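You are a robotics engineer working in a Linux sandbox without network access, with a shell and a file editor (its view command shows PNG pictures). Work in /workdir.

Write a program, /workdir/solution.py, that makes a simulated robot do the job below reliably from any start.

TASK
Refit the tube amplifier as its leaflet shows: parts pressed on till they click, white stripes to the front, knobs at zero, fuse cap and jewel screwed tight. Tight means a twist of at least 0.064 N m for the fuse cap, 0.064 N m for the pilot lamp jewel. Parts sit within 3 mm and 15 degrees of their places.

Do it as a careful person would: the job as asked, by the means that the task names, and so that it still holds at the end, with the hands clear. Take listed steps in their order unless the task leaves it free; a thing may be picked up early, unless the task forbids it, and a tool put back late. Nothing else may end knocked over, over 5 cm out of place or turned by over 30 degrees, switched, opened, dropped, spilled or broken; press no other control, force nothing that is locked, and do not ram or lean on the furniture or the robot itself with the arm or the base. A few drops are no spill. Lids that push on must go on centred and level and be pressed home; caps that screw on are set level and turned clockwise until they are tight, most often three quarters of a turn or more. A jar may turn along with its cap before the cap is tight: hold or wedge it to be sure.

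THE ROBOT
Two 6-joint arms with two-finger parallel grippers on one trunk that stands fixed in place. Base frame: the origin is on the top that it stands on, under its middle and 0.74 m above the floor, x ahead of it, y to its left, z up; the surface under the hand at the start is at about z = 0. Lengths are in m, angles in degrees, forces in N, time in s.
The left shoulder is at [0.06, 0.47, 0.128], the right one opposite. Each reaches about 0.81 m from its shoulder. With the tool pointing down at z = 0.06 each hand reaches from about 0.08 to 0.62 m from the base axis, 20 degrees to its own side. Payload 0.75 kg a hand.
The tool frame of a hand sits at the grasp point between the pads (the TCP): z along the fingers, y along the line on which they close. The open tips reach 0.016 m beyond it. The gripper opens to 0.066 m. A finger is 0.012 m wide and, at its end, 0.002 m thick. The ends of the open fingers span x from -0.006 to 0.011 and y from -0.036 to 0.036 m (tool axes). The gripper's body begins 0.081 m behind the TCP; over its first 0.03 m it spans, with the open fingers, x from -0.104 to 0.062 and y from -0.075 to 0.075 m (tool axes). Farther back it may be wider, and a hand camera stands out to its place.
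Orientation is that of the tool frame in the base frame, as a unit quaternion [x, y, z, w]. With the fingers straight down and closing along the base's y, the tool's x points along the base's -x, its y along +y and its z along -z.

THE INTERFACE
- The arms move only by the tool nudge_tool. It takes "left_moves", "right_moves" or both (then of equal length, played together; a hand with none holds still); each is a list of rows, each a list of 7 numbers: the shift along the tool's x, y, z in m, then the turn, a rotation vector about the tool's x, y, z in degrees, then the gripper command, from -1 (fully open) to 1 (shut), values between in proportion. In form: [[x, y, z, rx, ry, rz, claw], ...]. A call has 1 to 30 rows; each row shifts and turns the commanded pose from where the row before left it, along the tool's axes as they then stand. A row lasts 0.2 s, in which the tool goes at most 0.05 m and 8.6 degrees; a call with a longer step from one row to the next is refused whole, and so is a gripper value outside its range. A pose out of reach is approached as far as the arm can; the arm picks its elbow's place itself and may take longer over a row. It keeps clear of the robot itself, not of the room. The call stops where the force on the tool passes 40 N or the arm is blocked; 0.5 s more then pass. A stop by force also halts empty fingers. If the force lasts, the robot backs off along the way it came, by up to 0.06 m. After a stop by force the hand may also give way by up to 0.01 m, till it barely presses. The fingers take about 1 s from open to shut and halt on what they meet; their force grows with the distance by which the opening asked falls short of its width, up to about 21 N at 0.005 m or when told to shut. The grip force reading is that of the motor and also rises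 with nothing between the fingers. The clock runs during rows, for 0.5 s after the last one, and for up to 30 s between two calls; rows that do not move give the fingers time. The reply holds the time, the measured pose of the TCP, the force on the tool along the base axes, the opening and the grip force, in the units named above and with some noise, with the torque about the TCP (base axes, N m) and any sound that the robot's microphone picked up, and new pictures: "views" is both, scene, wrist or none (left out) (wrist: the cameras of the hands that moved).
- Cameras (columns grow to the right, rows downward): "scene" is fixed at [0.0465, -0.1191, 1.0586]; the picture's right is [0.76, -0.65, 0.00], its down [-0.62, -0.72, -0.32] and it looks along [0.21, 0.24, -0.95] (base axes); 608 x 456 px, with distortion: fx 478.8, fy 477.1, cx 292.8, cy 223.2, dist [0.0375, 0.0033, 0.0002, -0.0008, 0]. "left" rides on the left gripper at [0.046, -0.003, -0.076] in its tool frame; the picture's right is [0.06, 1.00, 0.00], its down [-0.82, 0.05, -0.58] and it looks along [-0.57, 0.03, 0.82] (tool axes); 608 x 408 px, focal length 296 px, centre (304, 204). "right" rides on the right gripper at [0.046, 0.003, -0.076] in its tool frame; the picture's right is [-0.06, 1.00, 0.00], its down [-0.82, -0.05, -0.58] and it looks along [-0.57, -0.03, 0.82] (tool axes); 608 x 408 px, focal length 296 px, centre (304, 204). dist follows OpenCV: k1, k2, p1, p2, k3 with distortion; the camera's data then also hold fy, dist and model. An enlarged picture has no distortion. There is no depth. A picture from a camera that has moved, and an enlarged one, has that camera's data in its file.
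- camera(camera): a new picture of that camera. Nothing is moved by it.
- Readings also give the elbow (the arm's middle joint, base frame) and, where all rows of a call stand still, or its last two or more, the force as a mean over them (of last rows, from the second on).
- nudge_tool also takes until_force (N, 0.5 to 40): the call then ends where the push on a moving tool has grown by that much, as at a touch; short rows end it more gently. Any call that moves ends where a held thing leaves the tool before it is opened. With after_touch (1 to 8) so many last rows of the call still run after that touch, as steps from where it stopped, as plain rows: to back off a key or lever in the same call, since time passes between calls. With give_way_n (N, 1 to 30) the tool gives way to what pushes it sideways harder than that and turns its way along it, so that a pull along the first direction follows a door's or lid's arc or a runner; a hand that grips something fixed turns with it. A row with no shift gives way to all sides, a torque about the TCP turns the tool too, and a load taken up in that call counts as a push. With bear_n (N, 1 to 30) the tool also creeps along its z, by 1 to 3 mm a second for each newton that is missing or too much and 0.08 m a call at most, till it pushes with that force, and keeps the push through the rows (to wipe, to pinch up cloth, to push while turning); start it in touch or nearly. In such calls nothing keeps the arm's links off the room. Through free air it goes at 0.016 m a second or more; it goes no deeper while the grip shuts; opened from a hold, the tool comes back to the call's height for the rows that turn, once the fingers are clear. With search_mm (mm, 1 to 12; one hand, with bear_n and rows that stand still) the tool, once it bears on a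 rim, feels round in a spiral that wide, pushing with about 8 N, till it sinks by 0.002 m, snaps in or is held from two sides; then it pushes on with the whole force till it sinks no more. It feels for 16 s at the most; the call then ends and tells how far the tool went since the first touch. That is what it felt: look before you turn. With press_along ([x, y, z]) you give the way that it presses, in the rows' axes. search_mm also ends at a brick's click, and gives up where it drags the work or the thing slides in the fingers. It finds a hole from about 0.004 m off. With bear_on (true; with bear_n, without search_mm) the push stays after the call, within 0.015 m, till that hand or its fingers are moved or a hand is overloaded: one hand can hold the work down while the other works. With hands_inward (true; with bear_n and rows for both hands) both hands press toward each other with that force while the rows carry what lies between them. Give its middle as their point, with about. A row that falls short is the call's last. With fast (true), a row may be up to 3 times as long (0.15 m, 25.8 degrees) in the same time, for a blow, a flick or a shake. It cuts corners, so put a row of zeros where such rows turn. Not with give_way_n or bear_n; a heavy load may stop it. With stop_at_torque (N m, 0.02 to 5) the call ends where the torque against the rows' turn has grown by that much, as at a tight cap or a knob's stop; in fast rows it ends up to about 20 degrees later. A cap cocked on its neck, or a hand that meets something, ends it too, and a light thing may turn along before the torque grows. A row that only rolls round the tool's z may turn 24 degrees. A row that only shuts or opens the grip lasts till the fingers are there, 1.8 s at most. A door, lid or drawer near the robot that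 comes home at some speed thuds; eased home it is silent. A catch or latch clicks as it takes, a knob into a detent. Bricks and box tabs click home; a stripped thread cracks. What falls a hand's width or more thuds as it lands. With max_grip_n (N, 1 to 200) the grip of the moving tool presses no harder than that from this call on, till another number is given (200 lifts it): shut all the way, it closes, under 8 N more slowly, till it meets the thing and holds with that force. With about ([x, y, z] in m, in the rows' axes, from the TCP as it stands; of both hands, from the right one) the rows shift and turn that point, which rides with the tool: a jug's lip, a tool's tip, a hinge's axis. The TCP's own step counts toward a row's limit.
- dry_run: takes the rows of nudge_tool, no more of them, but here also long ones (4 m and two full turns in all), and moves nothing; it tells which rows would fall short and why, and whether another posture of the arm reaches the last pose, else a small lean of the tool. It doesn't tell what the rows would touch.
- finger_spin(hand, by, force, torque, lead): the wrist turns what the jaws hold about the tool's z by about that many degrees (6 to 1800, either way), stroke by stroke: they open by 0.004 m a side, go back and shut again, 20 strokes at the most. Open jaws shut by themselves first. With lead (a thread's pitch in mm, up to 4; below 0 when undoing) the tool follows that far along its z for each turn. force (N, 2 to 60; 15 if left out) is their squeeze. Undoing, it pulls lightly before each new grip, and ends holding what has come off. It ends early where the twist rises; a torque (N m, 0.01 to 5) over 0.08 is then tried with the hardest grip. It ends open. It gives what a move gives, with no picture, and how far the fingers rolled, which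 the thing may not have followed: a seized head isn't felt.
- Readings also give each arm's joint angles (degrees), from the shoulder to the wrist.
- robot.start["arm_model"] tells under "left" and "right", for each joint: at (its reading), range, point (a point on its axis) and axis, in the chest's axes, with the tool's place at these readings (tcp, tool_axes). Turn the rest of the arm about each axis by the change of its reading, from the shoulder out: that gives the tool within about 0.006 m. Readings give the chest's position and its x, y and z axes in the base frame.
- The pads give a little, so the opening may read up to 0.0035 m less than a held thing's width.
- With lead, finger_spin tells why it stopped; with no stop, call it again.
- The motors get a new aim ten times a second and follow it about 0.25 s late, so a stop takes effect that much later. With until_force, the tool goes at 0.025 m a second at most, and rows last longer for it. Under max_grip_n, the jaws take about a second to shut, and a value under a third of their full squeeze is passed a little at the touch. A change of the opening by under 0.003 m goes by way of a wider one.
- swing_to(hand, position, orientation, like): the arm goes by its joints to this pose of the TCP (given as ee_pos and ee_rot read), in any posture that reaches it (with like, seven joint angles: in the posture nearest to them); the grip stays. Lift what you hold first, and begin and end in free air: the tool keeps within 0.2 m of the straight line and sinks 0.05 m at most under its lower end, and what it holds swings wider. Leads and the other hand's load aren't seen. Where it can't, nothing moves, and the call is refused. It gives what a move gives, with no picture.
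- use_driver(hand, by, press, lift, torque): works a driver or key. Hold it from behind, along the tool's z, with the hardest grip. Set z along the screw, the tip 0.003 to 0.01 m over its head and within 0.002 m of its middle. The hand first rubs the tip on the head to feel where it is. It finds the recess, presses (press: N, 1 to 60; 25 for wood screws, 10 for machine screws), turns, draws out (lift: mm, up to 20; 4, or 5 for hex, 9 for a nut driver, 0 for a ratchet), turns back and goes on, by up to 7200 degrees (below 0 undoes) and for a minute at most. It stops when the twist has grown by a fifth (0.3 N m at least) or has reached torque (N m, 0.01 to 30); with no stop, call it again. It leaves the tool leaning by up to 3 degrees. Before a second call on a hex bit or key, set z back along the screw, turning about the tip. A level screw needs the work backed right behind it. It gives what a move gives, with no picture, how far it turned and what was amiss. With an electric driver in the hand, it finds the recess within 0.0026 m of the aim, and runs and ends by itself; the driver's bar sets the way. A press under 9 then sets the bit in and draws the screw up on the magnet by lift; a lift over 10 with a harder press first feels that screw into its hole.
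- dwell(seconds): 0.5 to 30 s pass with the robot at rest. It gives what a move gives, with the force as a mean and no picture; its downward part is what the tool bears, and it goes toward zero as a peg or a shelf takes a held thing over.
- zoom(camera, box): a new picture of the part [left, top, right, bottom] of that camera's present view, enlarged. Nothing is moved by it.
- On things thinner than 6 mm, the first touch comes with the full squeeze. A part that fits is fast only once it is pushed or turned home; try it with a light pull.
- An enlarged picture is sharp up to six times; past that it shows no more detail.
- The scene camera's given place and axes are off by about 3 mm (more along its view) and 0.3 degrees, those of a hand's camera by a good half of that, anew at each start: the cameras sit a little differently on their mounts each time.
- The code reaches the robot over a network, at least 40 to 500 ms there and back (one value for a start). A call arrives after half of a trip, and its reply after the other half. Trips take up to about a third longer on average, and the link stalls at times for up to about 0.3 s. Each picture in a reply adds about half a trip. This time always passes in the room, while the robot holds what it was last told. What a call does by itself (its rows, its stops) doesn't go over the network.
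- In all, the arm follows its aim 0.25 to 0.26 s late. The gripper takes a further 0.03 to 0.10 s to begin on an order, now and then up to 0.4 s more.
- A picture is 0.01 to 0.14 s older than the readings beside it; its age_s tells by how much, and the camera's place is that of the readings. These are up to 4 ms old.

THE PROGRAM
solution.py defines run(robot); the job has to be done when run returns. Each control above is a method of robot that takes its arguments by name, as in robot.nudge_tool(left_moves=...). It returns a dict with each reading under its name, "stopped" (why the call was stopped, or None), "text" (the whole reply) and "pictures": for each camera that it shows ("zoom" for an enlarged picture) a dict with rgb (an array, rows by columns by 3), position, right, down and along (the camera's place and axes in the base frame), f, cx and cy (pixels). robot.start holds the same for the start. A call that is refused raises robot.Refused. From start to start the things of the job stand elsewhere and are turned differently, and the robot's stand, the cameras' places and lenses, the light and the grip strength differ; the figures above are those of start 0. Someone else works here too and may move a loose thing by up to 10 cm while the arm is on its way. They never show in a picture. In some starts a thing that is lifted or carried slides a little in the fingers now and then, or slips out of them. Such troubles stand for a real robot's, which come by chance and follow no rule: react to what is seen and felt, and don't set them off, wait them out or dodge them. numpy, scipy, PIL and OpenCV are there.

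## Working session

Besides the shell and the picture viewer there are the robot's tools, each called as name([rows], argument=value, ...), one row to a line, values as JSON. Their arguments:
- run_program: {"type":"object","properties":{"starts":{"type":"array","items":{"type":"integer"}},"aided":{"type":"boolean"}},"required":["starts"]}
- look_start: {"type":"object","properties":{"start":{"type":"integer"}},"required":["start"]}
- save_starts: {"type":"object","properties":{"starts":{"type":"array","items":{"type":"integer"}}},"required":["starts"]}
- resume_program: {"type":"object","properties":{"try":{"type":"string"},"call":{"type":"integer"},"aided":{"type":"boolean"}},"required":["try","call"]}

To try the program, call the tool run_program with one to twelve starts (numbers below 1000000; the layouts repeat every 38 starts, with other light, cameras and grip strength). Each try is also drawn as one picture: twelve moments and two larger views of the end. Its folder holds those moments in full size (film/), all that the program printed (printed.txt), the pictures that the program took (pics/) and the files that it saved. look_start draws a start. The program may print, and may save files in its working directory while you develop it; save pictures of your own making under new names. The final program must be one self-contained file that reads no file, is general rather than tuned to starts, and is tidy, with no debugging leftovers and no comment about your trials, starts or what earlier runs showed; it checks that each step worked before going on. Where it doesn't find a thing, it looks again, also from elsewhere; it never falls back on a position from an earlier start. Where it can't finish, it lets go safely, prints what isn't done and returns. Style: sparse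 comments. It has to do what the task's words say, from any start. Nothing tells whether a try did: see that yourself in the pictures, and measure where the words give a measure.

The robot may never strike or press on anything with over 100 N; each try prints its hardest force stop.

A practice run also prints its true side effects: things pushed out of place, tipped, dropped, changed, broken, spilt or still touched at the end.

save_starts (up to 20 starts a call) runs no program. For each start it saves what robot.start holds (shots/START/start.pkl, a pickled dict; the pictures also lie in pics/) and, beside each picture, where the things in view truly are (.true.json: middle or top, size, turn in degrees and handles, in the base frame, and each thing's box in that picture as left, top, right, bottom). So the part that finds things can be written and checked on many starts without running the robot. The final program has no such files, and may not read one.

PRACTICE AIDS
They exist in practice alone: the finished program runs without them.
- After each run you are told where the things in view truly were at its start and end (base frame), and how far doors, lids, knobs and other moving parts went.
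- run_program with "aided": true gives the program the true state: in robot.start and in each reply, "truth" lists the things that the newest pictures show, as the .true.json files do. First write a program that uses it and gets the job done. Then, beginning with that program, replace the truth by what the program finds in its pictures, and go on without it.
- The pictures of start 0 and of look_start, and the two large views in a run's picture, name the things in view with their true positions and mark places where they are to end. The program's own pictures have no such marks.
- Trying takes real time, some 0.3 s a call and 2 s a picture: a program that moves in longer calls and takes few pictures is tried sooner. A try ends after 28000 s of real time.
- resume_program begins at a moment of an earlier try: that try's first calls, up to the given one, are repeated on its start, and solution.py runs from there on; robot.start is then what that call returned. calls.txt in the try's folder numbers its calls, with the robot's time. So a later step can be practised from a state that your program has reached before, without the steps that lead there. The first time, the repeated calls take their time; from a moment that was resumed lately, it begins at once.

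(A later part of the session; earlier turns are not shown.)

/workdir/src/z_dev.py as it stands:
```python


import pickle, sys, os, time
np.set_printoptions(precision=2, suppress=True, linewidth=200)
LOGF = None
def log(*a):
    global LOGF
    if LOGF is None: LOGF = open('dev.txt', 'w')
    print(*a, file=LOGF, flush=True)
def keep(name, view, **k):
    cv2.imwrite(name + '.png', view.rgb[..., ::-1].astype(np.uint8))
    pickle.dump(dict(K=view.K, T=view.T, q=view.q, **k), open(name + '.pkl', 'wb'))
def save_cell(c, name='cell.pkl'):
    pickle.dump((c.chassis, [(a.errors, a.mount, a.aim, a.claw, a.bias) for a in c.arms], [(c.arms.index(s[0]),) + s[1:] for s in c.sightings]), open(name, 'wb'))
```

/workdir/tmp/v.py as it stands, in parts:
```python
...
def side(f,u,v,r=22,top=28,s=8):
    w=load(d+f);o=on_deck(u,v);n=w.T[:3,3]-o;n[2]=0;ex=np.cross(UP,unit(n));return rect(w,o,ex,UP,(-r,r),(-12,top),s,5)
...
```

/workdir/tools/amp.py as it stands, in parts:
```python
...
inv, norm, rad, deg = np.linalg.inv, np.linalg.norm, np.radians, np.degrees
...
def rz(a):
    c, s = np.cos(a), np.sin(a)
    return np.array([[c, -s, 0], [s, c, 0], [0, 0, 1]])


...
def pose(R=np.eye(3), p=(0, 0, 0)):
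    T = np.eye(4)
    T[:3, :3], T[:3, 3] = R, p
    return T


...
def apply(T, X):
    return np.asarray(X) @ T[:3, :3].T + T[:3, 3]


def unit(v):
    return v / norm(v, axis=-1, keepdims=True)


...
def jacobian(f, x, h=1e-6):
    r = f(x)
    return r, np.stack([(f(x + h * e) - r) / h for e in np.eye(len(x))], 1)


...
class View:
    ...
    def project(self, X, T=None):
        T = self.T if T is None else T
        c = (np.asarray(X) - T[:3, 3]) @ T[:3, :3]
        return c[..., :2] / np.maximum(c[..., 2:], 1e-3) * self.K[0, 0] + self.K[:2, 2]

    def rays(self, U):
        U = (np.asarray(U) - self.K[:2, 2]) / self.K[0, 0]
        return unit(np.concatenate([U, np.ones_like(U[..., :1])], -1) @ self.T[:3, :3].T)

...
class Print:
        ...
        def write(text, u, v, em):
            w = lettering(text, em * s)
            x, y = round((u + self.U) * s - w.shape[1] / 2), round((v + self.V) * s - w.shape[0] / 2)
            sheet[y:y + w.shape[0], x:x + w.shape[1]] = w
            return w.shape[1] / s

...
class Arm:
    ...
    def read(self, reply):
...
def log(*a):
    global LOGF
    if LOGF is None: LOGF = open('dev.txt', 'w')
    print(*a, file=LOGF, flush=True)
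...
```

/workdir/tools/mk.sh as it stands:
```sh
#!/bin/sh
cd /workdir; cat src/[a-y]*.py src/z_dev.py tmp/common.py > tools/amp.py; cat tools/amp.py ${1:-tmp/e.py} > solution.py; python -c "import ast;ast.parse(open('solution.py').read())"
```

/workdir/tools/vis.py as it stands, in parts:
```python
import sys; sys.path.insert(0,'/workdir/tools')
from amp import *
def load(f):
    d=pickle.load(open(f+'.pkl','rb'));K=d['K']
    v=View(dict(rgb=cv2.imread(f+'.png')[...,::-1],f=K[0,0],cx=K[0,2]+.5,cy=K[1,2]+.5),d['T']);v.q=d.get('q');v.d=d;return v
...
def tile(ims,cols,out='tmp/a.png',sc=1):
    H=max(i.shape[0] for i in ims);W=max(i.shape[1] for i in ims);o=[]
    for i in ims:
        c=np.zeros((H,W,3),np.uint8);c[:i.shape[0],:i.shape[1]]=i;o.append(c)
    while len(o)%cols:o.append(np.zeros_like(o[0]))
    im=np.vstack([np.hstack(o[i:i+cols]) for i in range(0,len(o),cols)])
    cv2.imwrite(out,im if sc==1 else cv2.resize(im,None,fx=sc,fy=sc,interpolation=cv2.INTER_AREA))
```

View /workdir/tmp/a.png

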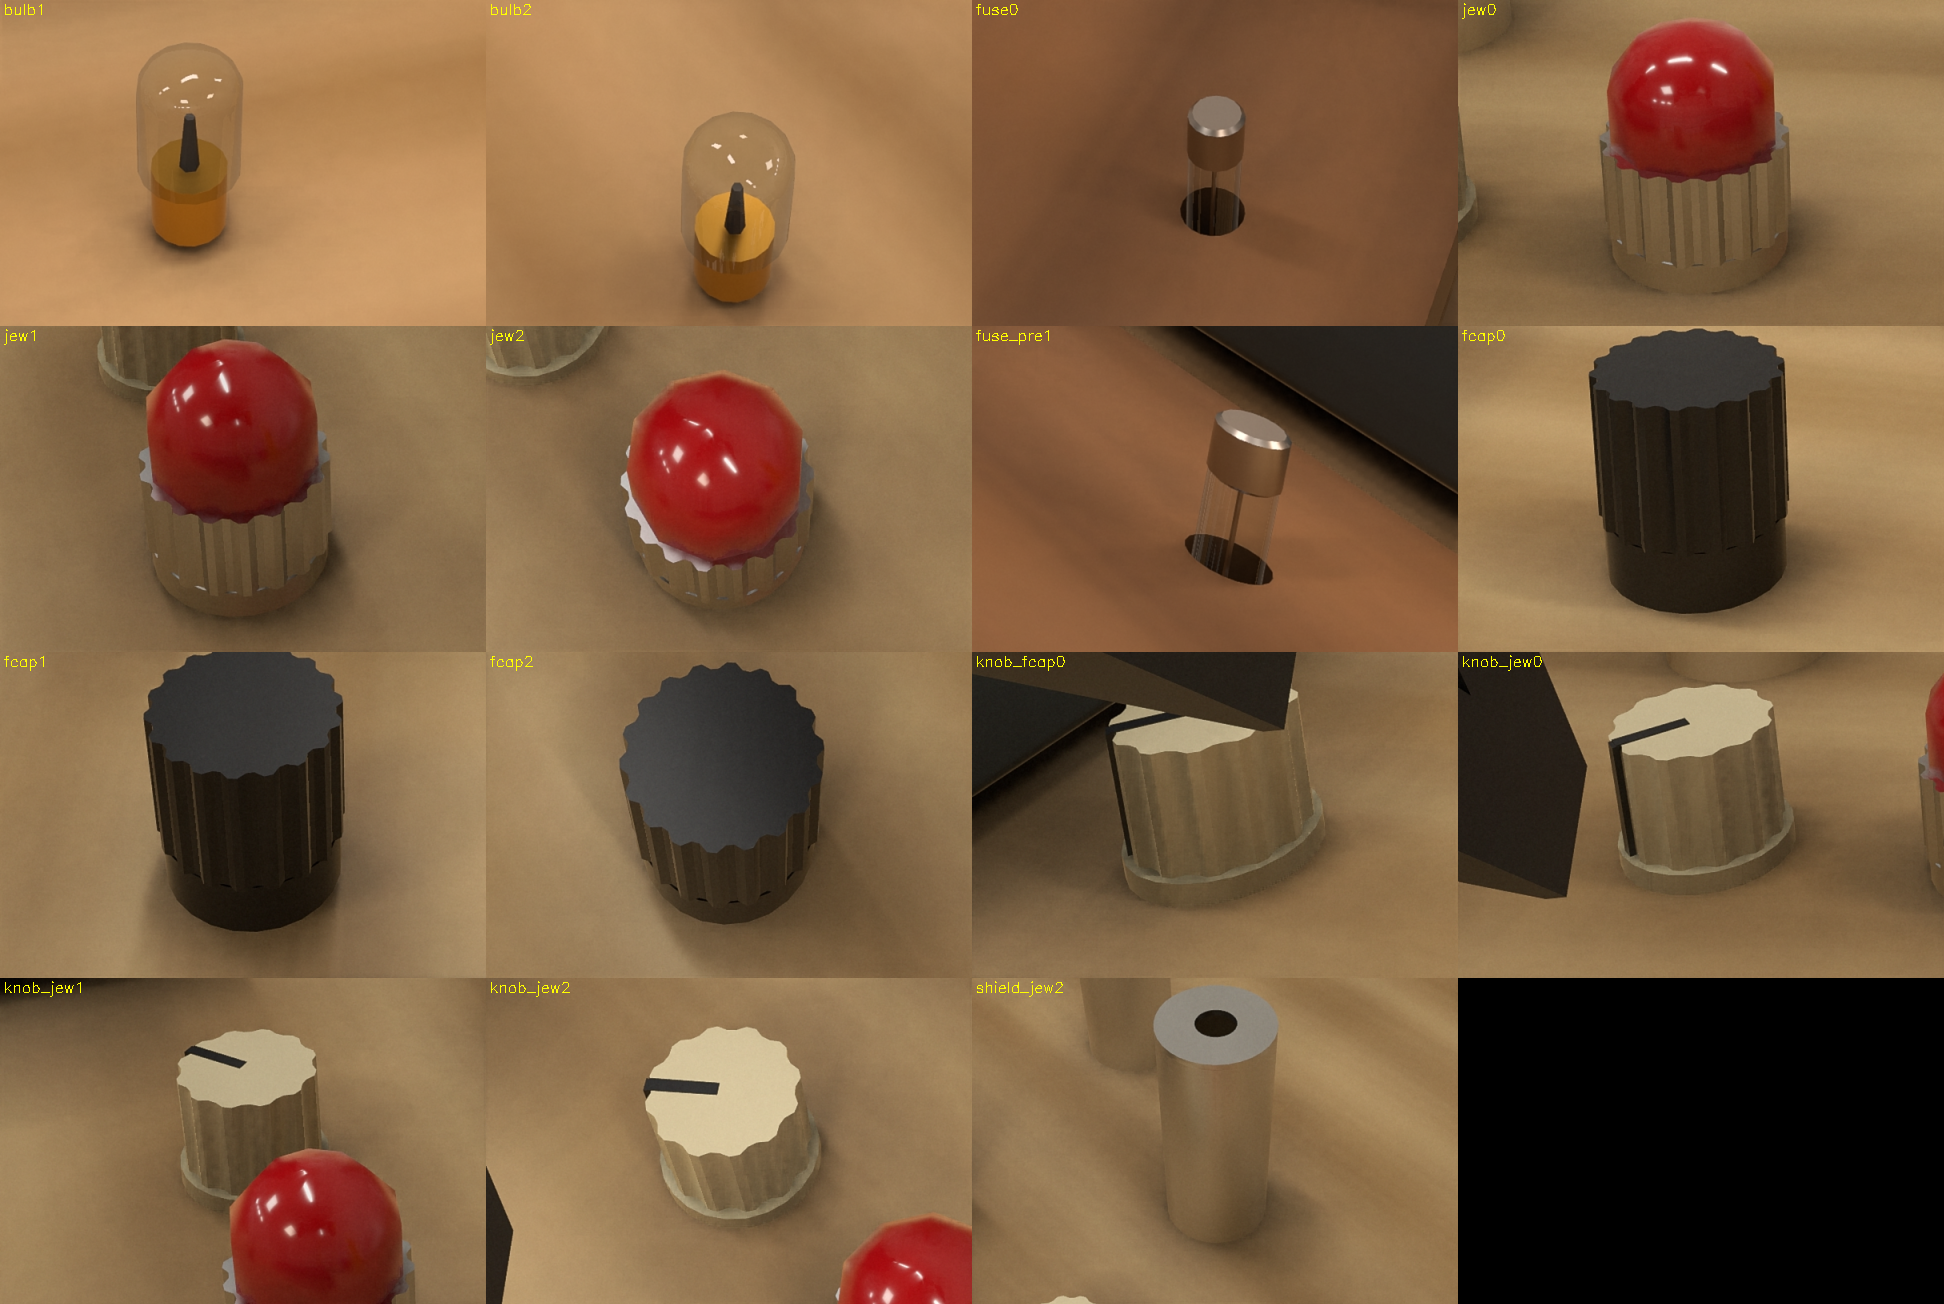

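```bash
cd /workdir && cat > src/b_shape.py <<'E'


# ---------------------------------------------------------------- shapes of the parts

# Colours as logarithms of the ratio to the bench's red, green and blue.
TINTS = dict(bench=(0, 0, 0), glass=(-.1, -.06, .04), steel=(-.12, -.1, -.04), lid=(-.05, .2, .55), hole=(-1.5, -1.3, -1.),
             dot=(-.7, -.45, -.05), black=(-1.5, -1.4, -1.2), sheen=(-1.1, -.85, -.45), cream=(.25, .42, .55),
             shade=(-.15, -.05, 0), red=(0, -1.6, -1.1), brass=(-.1, -.3, -1.), gold=(0, -.05, -.6),
             brown=(-.75, -1.3, -1.5), mica=(-.2, 0, .25), chrome=(-.8, -.6, -.3), plate=(-1., -.85, -.55),
             label=(.05, .15, .25), neck=(-.55, -.8, -.75), dusk=(-.9, -.8, -.6), rack=(-.35, -.55, -.55))


class Shape:
    """A solid of revolution, from profiles that run upward: radius and height (mm), tint of the face that ends there."""

    def __init__(self, *profiles):
        faces = [(a[0], a[1], b[0], b[1] + .01 * (a[1] == b[1]), b[2]) for p in profiles for a, b in zip(p, p[1:])]
        self.faces = np.array([f[:4] for f in faces], float)
        self.names = np.array([f[4] for f in faces] + ['bench'])
        self.tints = np.array([TINTS[n] for n in self.names], np.float32)
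        self.rings = np.array([a[:2] for p in profiles for a in p if a[0] > .5], float)
        self.height, self.radius = self.rings[:, 1].max() / 1000, self.rings[:, 0].max() / 1000
        self.cache = {}

    def cast(self, eye, rays):
        """The face that each ray shows (-1 for none) and the distance to the first opaque one."""
        r0, h0, r1, h1 = self.faces.T
        k, d = (r1 - r0) / (h1 - h0), rays[:, :, None]
        r = r0 + k * (eye[2] - h0)
        a = d[:, 0] ** 2 + d[:, 1] ** 2 - (k * d[:, 2]) ** 2
        b = eye[0] * d[:, 0] + eye[1] * d[:, 1] - r * k * d[:, 2]
        square = b * b - a * (eye[0] ** 2 + eye[1] ** 2 - r * r)
        t = (np.array([-1, 1])[:, None, None] * np.sqrt(np.abs(square)) - b) / a
        s = (eye[2] + t * d[:, 2] - h0) / (h1 - h0)
        t = np.where((square > 0) & (s >= 0) & (s <= 1), t, np.inf).min(0)
        ranked = t + 1e4 * (self.names[:-1] == 'glass')
        return np.where(np.isfinite(t.min(1)), ranked.argmin(1), -1), ranked.min(1)

    def edges(self, eye, spacing):
        """Points on the edges seen from an eye at [x, 0, z]: places, normals, faces on either side."""
        key = (round(eye[0] * 500), round(eye[2] * 500), round(spacing * 1e4))
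        if key not in self.cache:
            eye, spacing = np.array([2. * key[0] + .01, 0, 2 * key[1]]), key[2] / 10
            X, D = [], []
            for r, h in self.rings:
                n = max(8, int(6.3 * r / spacing))
                a = (np.arange(n) + .5) * 2 * np.pi / n
                X.append(np.c_[r * np.cos(a), r * np.sin(a), h + 0 * a])
                D.append(np.c_[-np.sin(a), np.cos(a), 0 * a])
            for (r0, h0, r1, h1), name in zip(self.faces, self.names):
                c = (r0 + (r1 - r0) / (h1 - h0) * (eye[2] - h0)) / eye[0]
                if abs(c) < 1 and name != 'plate':
                    n = max(1, int(np.hypot(r1 - r0, h1 - h0) * np.hypot(eye[0], 30) / norm(eye) / spacing))
                    for s in np.sqrt(1 - c * c) * np.array([-1, 1]):
                        a, b = np.array([r0 * c, r0 * s, h0]), np.array([r1 * c, r1 * s, h1])
                        X.append(a + (b - a) * ((np.arange(n) + .5) / n)[:, None])
                        D.append(np.tile(b - a, (n, 1)))
            run = np.concatenate([np.full(len(x), i) for i, x in enumerate(X)])
            X, D = np.concatenate(X), np.concatenate(D)
            N = unit(np.cross(X - eye, D))
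            (a, near), (b, far) = (self.cast(eye, unit(X + e * N - eye)) for e in (-.03, .03))
            depth = norm(X - eye, axis=1)
            seen = (np.minimum(near, far) > depth - 2) & (self.names[a] != self.names[b])
            seen &= (self.names[a] != 'plate') & (self.names[b] != 'plate')
            self.cache[key] = X[seen] / 1000, N[seen], a[seen], b[seen], run[seen]
        return self.cache[key]


SHAPES = dict(
    power=Shape([(0, 0), (4, 0, 'black'), (4, 14, 'black'), (16.2, 14, 'brown'), (16.2, 31, 'brown'), (14.7, 31, 'brown'), (0, 31, 'neck')],
                [(8, 38), (8, 78, 'plate')], [(0, 78), (12, 78, 'mica')],
                [(11.4, 87.5), (8.5, 94, 'chrome'), (4, 96.3, 'chrome'), (0, 96.7, 'chrome')],
                [(14.7, 31), (14.7, 89, 'glass'), (12.5, 96, 'glass'), (7, 100, 'glass'), (0, 101, 'glass')]),
    rectifier=Shape([(0, 0), (4, 0, 'black'), (4, 14, 'black'), (16.2, 14, 'black'), (16.2, 31, 'black'), (14.2, 31, 'sheen'), (0, 31, 'dusk')],
                    [(7, 38), (7, 68, 'plate')], [(0, 68), (12, 68, 'mica')],
                    [(11.4, 77), (8.5, 84, 'chrome'), (4, 86.3, 'chrome'), (0, 86.7, 'chrome')],
                    [(14.2, 31), (19, 52, 'glass'), (14, 70, 'glass'), (13.5, 82, 'glass'), (8, 90, 'glass'), (0, 92, 'glass')]),
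    capacitor=Shape([(0, 0), (4, 0, 'black'), (4, 14, 'black'), (16.2, 14, 'black'), (16.2, 21, 'black'), (17.5, 21, 'steel'),
                     (17.5, 74, 'steel'), (15.8, 76, 'steel'), (6, 76, 'lid'), (0, 76, 'dot')]),
    preamp=Shape([(0, 13.5), (9.6, 13.5, 'mica')], [(6.5, 15), (6.5, 33, 'plate')], [(0, 34), (9.6, 34, 'mica')],
                 [(9.3, 41), (6.8, 47, 'chrome'), (3, 49, 'chrome'), (0, 49.3, 'chrome')],
                 [(9.5, 7), (10.8, 9, 'glass'), (10.8, 45, 'glass'), (8, 51, 'glass'), (1.5, 53, 'glass'), (1.2, 57, 'glass')]),
    shield=Shape([(13.7, 0), (13.7, 63, 'steel'), (4.6, 63, 'lid'), (0, 63, 'hole')]),
    bulb=Shape([(4.6, 0), (4.6, 11, 'brass'), (1.3, 11, 'gold'), (.7, 19, 'black'), (0, 19, 'black')],
               [(6, 9), (6, 23, 'glass'), (4.5, 26.5, 'glass'), (0, 28, 'glass')]),
    fuse=Shape([(3.2, 0), (3.2, 6, 'steel'), (0, 6, 'lid')], [(3.2, 26), (3.2, 31.4, 'steel'), (2.6, 32, 'steel'), (0, 32, 'lid')],
               [(3, 6), (3, 26, 'glass')]),
    jewel=Shape([(10.5, 0), (10.5, 4, 'steel'), (10.7, 15, 'steel'), (9.3, 15, 'lid'), (9.3, 22, 'red'), (7.3, 27, 'red'), (4, 29.4, 'red'), (0, 30, 'red')]),
    cap=Shape([(10, 0), (10, 8, 'black'), (10.6, 8, 'black'), (10.6, 28, 'black'), (0, 28, 'sheen')]),
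    knob=Shape([(10.5, 0), (10.5, 2.6, 'shade'), (9.8, 2.6, 'shade'), (9.3, 18.6, 'shade'), (0, 18.6, 'cream')]))
E
tools/mk.sh; cat > tools/prof.py <<'E'
import sys; sys.path.insert(0,'/workdir/tools')
from vis import *
R='/workdir/runs/014_start15/';R9='/workdir/runs/009_start15/'
SETS=dict(power=([.4585,.3872,.006],[R+'pow0',R+'pow1',R+'pow2',R9+'pow']),
 rectifier=([.4585,.281,.006],[R+'rec0',R+'rec1',R+'rec_pow2',R+'rec_rec2',R9+'rec']),
 capacitor=([.202,.341,0],[R+'cap0',R+'cap1',R9+'cap2']),
 preamp=([.35,.387,.013],[R+'pre0',R+'pre1',R+'pre_pow2',R9+'pre']),
 shield=([.491,-.131,0],[R+'shield_jew2',R9+'shield',R+'shield_jew0']),
 bulb=([.171,.103,0],[R+'bulb1',R+'bulb2',R9+'bulb']),
 fuse=([.296,.281,.004],[R+'fuse0',R+'fuse_pre1',R+'fuse_rec1',R+'fuse_rec2',R9+'fuse']),
 jewel=([.429,-.188,0],[R+'jew0',R+'jew1',R+'jew2']),
 cap=([.32,-.17,0],[R+'fcap0',R+'fcap1',R+'fcap2',R9+'fcap']),
 knob=([.428,-.145,0],[R+'knob_jew0',R+'knob_jew2',R9+'jew']))
def outline(shape,v,P,sp):
    e=apply(inv(P),v.T[:3,3]);F=P@pose(rz(np.arctan2(e[1],e[0])))
    X,N,a,b,run=shape.edges(np.array([norm(e[:2]),0,e[2]]),sp)
    return apply(F,X),N@F[:3,:3].T,a,b,run
def draw(shape,v,P,crop=True,sc=1,sp=.001):
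    X,N,a,b,_=outline(shape,v,P,sp);U=v.project(X)
    im=np.clip(255*(v.rgb/255)**.7,0,255).astype(np.uint8)[...,::-1].copy()
    lo=np.maximum(U.min(0)-25,0).astype(int) if crop else np.zeros(2,int);hi=(U.max(0)+25).astype(int) if crop else np.array([608,408])
    im=cv2.resize(im[lo[1]:hi[1],lo[0]:hi[0]],None,fx=sc,fy=sc,interpolation=cv2.INTER_CUBIC)
    for u in (U-lo+.5)*sc-.5: cv2.circle(im,tuple(np.round(u*16).astype(int).tolist()),12,(0,255,0),-1,cv2.LINE_AA,4)
    return im[::-1,::-1]
def grad(v):
    L=cv2.GaussianBlur(np.log(v.rgb+12),(0,0),1.);return cv2.Sobel(L,-1,1,0)/8,cv2.Sobel(L,-1,0,1)/8
def escore(shape,v,P,G,shifts,sp=.001):
    X,N,a,b,_=outline(shape,v,P,sp);U=v.project(X);n=unit(v.project(X+1e-4*N)-U)
    W=(U[None]+shifts[:,None]).astype(np.float32)
    g=sum(cv2.remap(G[i],W[...,0],W[...,1],cv2.INTER_LINEAR)*n[None,:,i,None] for i in (0,1))
    m=norm(g,axis=2);return (m/(m+.04)).sum(1)
E
cat > tmp/o.py <<'E'
import sys; sys.path.insert(0,'/workdir/tools')
from prof import *
ims=[]
for k in sys.argv[1:]:
    p,fs=SETS[k]
    for f in fs:
        v=load(f);G=grad(v);P=pose(p=p)
        s=np.mgrid[-30:31:1.,-30:31:1.].reshape(2,-1).T
        sh=s[escore(SHAPES[k],v,P,G,s).argmax()];v.K[:2,2]+=sh;print(k,f[-10:],sh)
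        ims.append(draw(SHAPES[k],v,P,sc=1.6))
tile(ims,5 if len(ims)<11 else 6)
E
python tmp/o.py power rectifier
```

```text
power art15/pow0 [-10.  -2.]
power art15/pow1 [ 4. -2.]
power art15/pow2 [ 0. -9.]
power tart15/pow [0. 0.]
rectifier art15/rec0 [-10.   2.]
rectifier art15/rec1 [4. 6.]
rectifier 5/rec_pow2 [ 21. -23.]
rectifier 5/rec_rec2 [7. 6.]
rectifier tart15/rec [-3. -3.]
```

View /workdir/tmp/a.png

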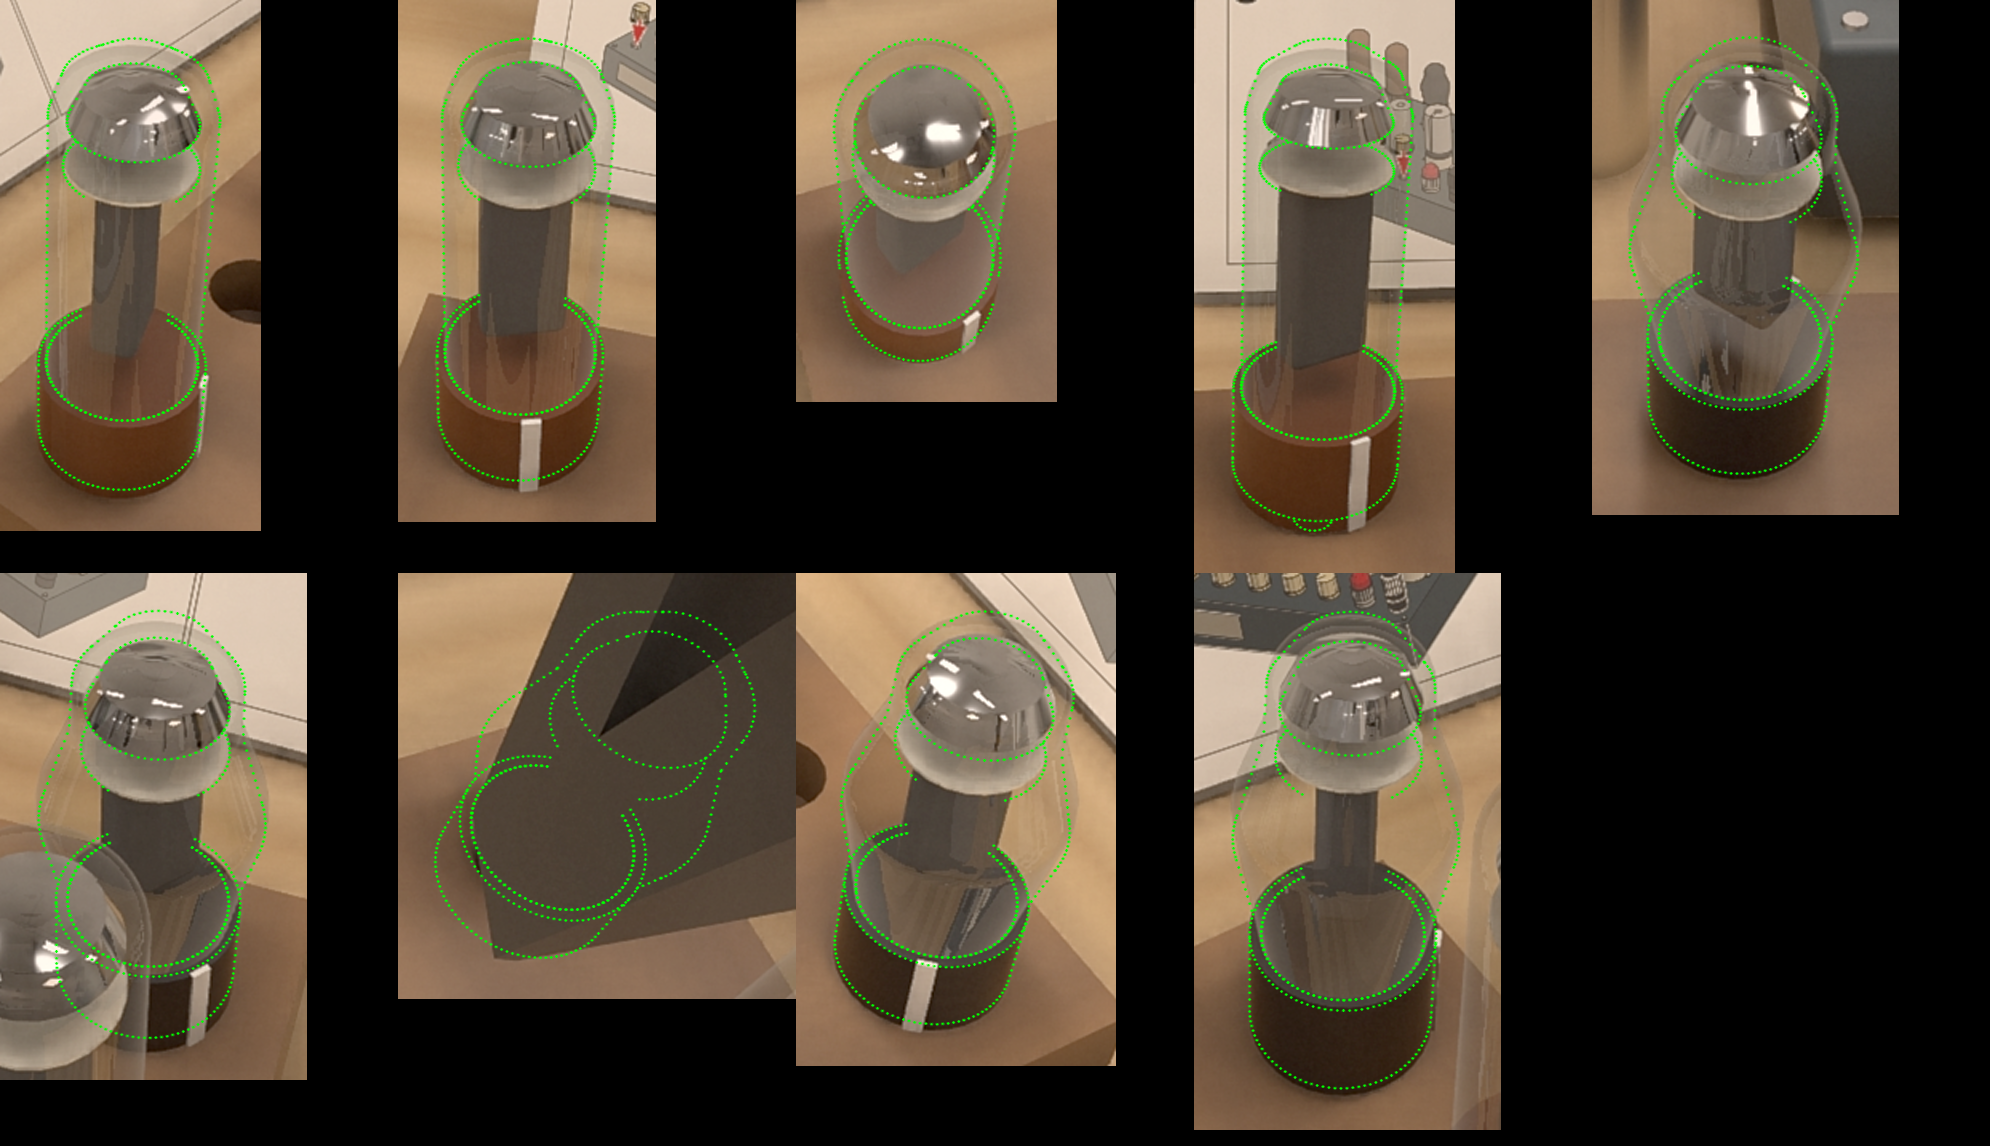

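```bash
cd /workdir && python - <<'E'
s=open('src/b_shape.py').read()
s=s.replace("            seen &= (self.names[a] != 'plate') & (self.names[b] != 'plate')\n","")
s=s.replace("for p in profiles for a in p if a[0] > .5]","for p in profiles for a in p if a[0] > .5 and p[-1][2] != 'plate']")
s=s.replace("rack=(-.35, -.55, -.55))","rack=(-.35, -.55, -.55), rim=(-.5, -.9, -.95))")
open('src/b_shape.py','w').write(s)
E
tools/mk.sh; cat > tmp/opt.py <<'E'
import sys; sys.path.insert(0,'/workdir/tools')
from prof import *
SETS['rectifier'][1].remove(R+'rec_pow2')
M=dict(
power=(lambda rb,hb,rg,rm,hm,r1,h1,r2,h2,h3,hg,r4,h4,h5:[[(0,0),(4,0,'black'),(4,14,'black'),(rb,14,'brown'),(rb,hb,'brown'),(rg,hb,'rim'),(0,hb,'neck')],[(7,42),(7,hm-1,'plate')],[(0,hm),(rm,hm,'mica')],[(r1,h1),(r2,h2,'chrome'),(0,h3,'chrome')],[(rg,hb),(rg,hg,'glass'),(r4,h4,'glass'),(6,h5,'glass'),(0,h5+1,'glass')]],
  [16.2,33,14.7,12,79.5,11.4,89,8,95.5,98,90,12,97,100.5]),
rectifier=(lambda rb,hb,rg,rm,hm,r1,h1,r2,h2,h3,ra,ha,rc,hc,rd,hd,re,he:[[(0,0),(4,0,'black'),(4,14,'black'),(rb,14,'black'),(rb,hb,'black'),(rg,hb,'sheen'),(0,hb,'dusk')],[(6,42),(6,hm-1,'plate')],[(0,hm),(rm,hm,'mica')],[(r1,h1),(r2,h2,'chrome'),(0,h3,'chrome')],[(rg,hb),(ra,ha,'glass'),(rc,hc,'glass'),(rd,hd,'glass'),(re,he,'glass'),(0,92,'glass')]],
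  [16.2,33,14.3,12,70.5,11.4,80,8,86,88,19,54,14,72,13.3,83,7,90.5]),
capacitor=(lambda rb,hb,r,h1,r2,h2,r3:[[(0,0),(4,0,'black'),(4,14,'black'),(rb,14,'black'),(rb,hb,'black'),(r,hb,'steel'),(r,h1,'steel'),(r2,h2,'steel'),(r3,h2,'lid'),(0,h2,'dot')]],[16.2,21,17.5,74,15.8,76,6]),
preamp=(lambda rm,h0,hm,r1,h1,r2,h2,h3,rg,hg,r4,h4,h5:[[(0,h0),(rm,h0,'mica')],[(6.5,h0+2),(6.5,hm-1,'plate')],[(0,hm),(rm,hm,'mica')],[(r1,h1),(r2,h2,'chrome'),(0,h3,'chrome')],[(rg-1.3,7),(rg,9,'glass'),(rg,hg,'glass'),(r4,h4,'glass'),(1.5,h5,'glass'),(1.2,57,'glass')]],[9.6,14.5,34.5,9.3,41,6.8,47,49.3,10.8,44,8,50.5,53]),
shield=(lambda r,h,r2:[[(r,0),(r,h,'steel'),(r2,h,'lid'),(0,h,'hole')]],[13.7,63,4.6]),
bulb=(lambda r,h,r2,r3,h3,rg,h0,h1,r4,h4,h5:[[(r-.6,0),(r,.8,'brass'),(r,h,'brass'),(r2,h,'gold'),(r3,h3,'black'),(0,h3,'black')],[(rg,h0),(rg,h1,'glass'),(r4,h4,'glass'),(0,h5,'glass')]],[4.6,11,1.3,.7,19,6,9,23,4.3,26.5,28]),
fuse=(lambda r,h,h1,r2,rg:[[(r,h),(r,h1,'steel'),(r2,32,'steel'),(0,32,'lid')],[(rg,14),(rg,h,'glass')]],[3.2,26,31.4,2.6,3]),
jewel=(lambda r0,r,h,r1,h1,r2,h2,r3,h3:[[(r0,0),(r0,4,'steel'),(r,4,'steel'),(r,h,'steel'),(r1,h,'lid'),(r1,h1,'red'),(r2,h2,'red'),(r3,h3,'red'),(0,h3+.7,'red')]],[10.5,10.7,15,9.3,22,7.3,27,4,29.4]),
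cap=(lambda r0,h0,r,h:[[(r0,0),(r0,h0,'black'),(r,h0,'black'),(r,h,'black'),(0,h,'sheen')]],[10,8,10.6,28]),
knob=(lambda r0,h0,r1,r,h:[[(r0,0),(r0,h0,'shade'),(r1,h0,'shade'),(r,h,'shade'),(0,h,'cream')]],[10.5,2.6,9.8,9.3,18.6]))
ims=[]
for k in sys.argv[1:]:
    p,fs=SETS[k];p=np.array(p,float);mk,x=M[k];x=np.array(x,float);V=[load(f) for f in fs];Gs=[grad(v) for v in V];K0=[v.K.copy() for v in V]
    big=np.mgrid[-40:41:1.,-40:41:1.].reshape(2,-1).T;small=np.mgrid[-2:2.1:.5,-2:2.1:.5].reshape(2,-1).T
    sp=.001 if k in('power','rectifier','capacitor','shield') else .0005
    def align(S):
        sh=Shape(*mk(*x))
        for v,G in zip(V,Gs): v.K[:2,2]+=S[escore(sh,v,pose(p=p),G,S,sp).argmax()]
    def recentre():
        global p
        c=p+[0,0,Shape(*mk(*x)).height/2];U=[v.project(c) for v in V]
        for v,K in zip(V,K0):v.K=K.copy()
        for _ in range(3):
            r,J=jacobian(lambda y:np.concatenate([v.project(y)-u for v,u in zip(V,U)]),c);d=-np.linalg.lstsq(J,r,rcond=None)[0];c=c+d;p=p+d
        for v,u in zip(V,U): v.K[:2,2]+=u-v.project(c)
    def tot(x):
        sh=Shape(*mk(*x));s=0
        for v,G in zip(V,Gs):
            s+=escore(sh,v,pose(p=p),G,small,sp).max()-.25*len(outline(sh,v,pose(p=p),sp)[0])
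        return s
    align(big);recentre()
    for st in (.8,.5,.3,.3,.15,.1,.05):
        best=tot(x)
        for i in range(len(x)):
            for d in (st,-st):
                for _ in range(4):
                    y=x.copy();y[i]+=d;t=tot(y)
                    if t>best: best,x=t,y
                    else: break
        align(small);recentre()
    print(k,x,p*1000,[(v.K-K)[:2,2].round(1).tolist() for v,K in zip(V,K0)])
    ims+=[draw(Shape(*mk(*x)),v,pose(p=p),sc=1.5,sp=sp*1.5) for v in V[:3]]
tile(ims,6,sys.argv[0][:4]+('a.png' if sys.argv[1]=='power' else 'b.png'))
E
(python tmp/opt.py power rectifier capacitor preamp & python tmp/opt.py shield bulb fuse jewel cap knob; wait)
```

```text
shield [14.05 62.45  4.95] [ 492.18 -130.26    3.42] [[-0.4, -0.2], [-0.1, -0.3], [0.5, 0.4]]
bulb [ 4.35 10.7   1.15  1.55 18.8   6.   10.75 21.6   2.7  27.3  28.  ] [173.02 106.83  -0.36] [[-6.3, 6.8], [-9.1, -0.7], [4.5, -3.2]]
fuse [ 3.2  25.95 31.65  2.65  2.8 ] [294.47 278.94   3.55] [[14.1, 8.9], [5.2, -2.4], [-45.5, -24.1], [5.5, 15.0], [12.4, 0.3]]
power [16.15 33.55 14.7  12.05 80.6  11.5  89.4   8.3  95.5  98.   91.8  12.2  96.7  99.9 ] [455.21 387.79   6.19] [[-1.3, -1.5], [-0.4, 1.3], [1.4, 0.4], [-1.1, -0.0]]
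rectifier [16.15 32.55 16.15 12.   70.55 11.4  79.5   8.5  85.55 88.   17.95 53.2  14.65 73.45 13.   85.2   7.3  90.5 ] [456.21 281.96   7.2 ] [[-0.7, -1.2], [-0.7, 1.3], [-0.8, 1.1], [-1.5, -1.2]]
capacitor [15.3  21.9  17.2  75.6  15.95 76.    6.05] [198.88 339.72   0.53] [[-0.2, -1.0], [0.0, 1.3], [-0.9, 0.3]]
preamp [ 9.85 15.05 35.    9.8  42.    7.35 47.55 50.75 11.1  44.2   7.55 50.45 52.7 ] [351.   385.03  11.71] [[-18.7, -3.2], [4.1, 2.9], [-4.6, 15.4], [10.8, -0.0]]Traceback (most recent call last):
  File "/workdir/tmp/opt.py", line 48, in <module>
    ims+=[draw(Shape(*mk(*x)),v,pose(p=p),sc=1.5,sp=sp*1.5) for v in V[:3]]
          ~~~~^^^^^^^^^^^^^^^^^^^^^^^^^^^^^^^^^^^^^^^^^^^^^
  File "/workdir/tools/prof.py", line 22, in draw
    im=cv2.resize(im[lo[1]:hi[1],lo[0]:hi[0]],None,fx=sc,fy=sc,interpolation=cv2.INTER_CUBIC)
cv2.error: OpenCV(4.12.0) /io/opencv/modules/imgproc/src/resize.cpp:4208: error: (-215:Assertion failed) !ssize.empty() in function 'resize'
```

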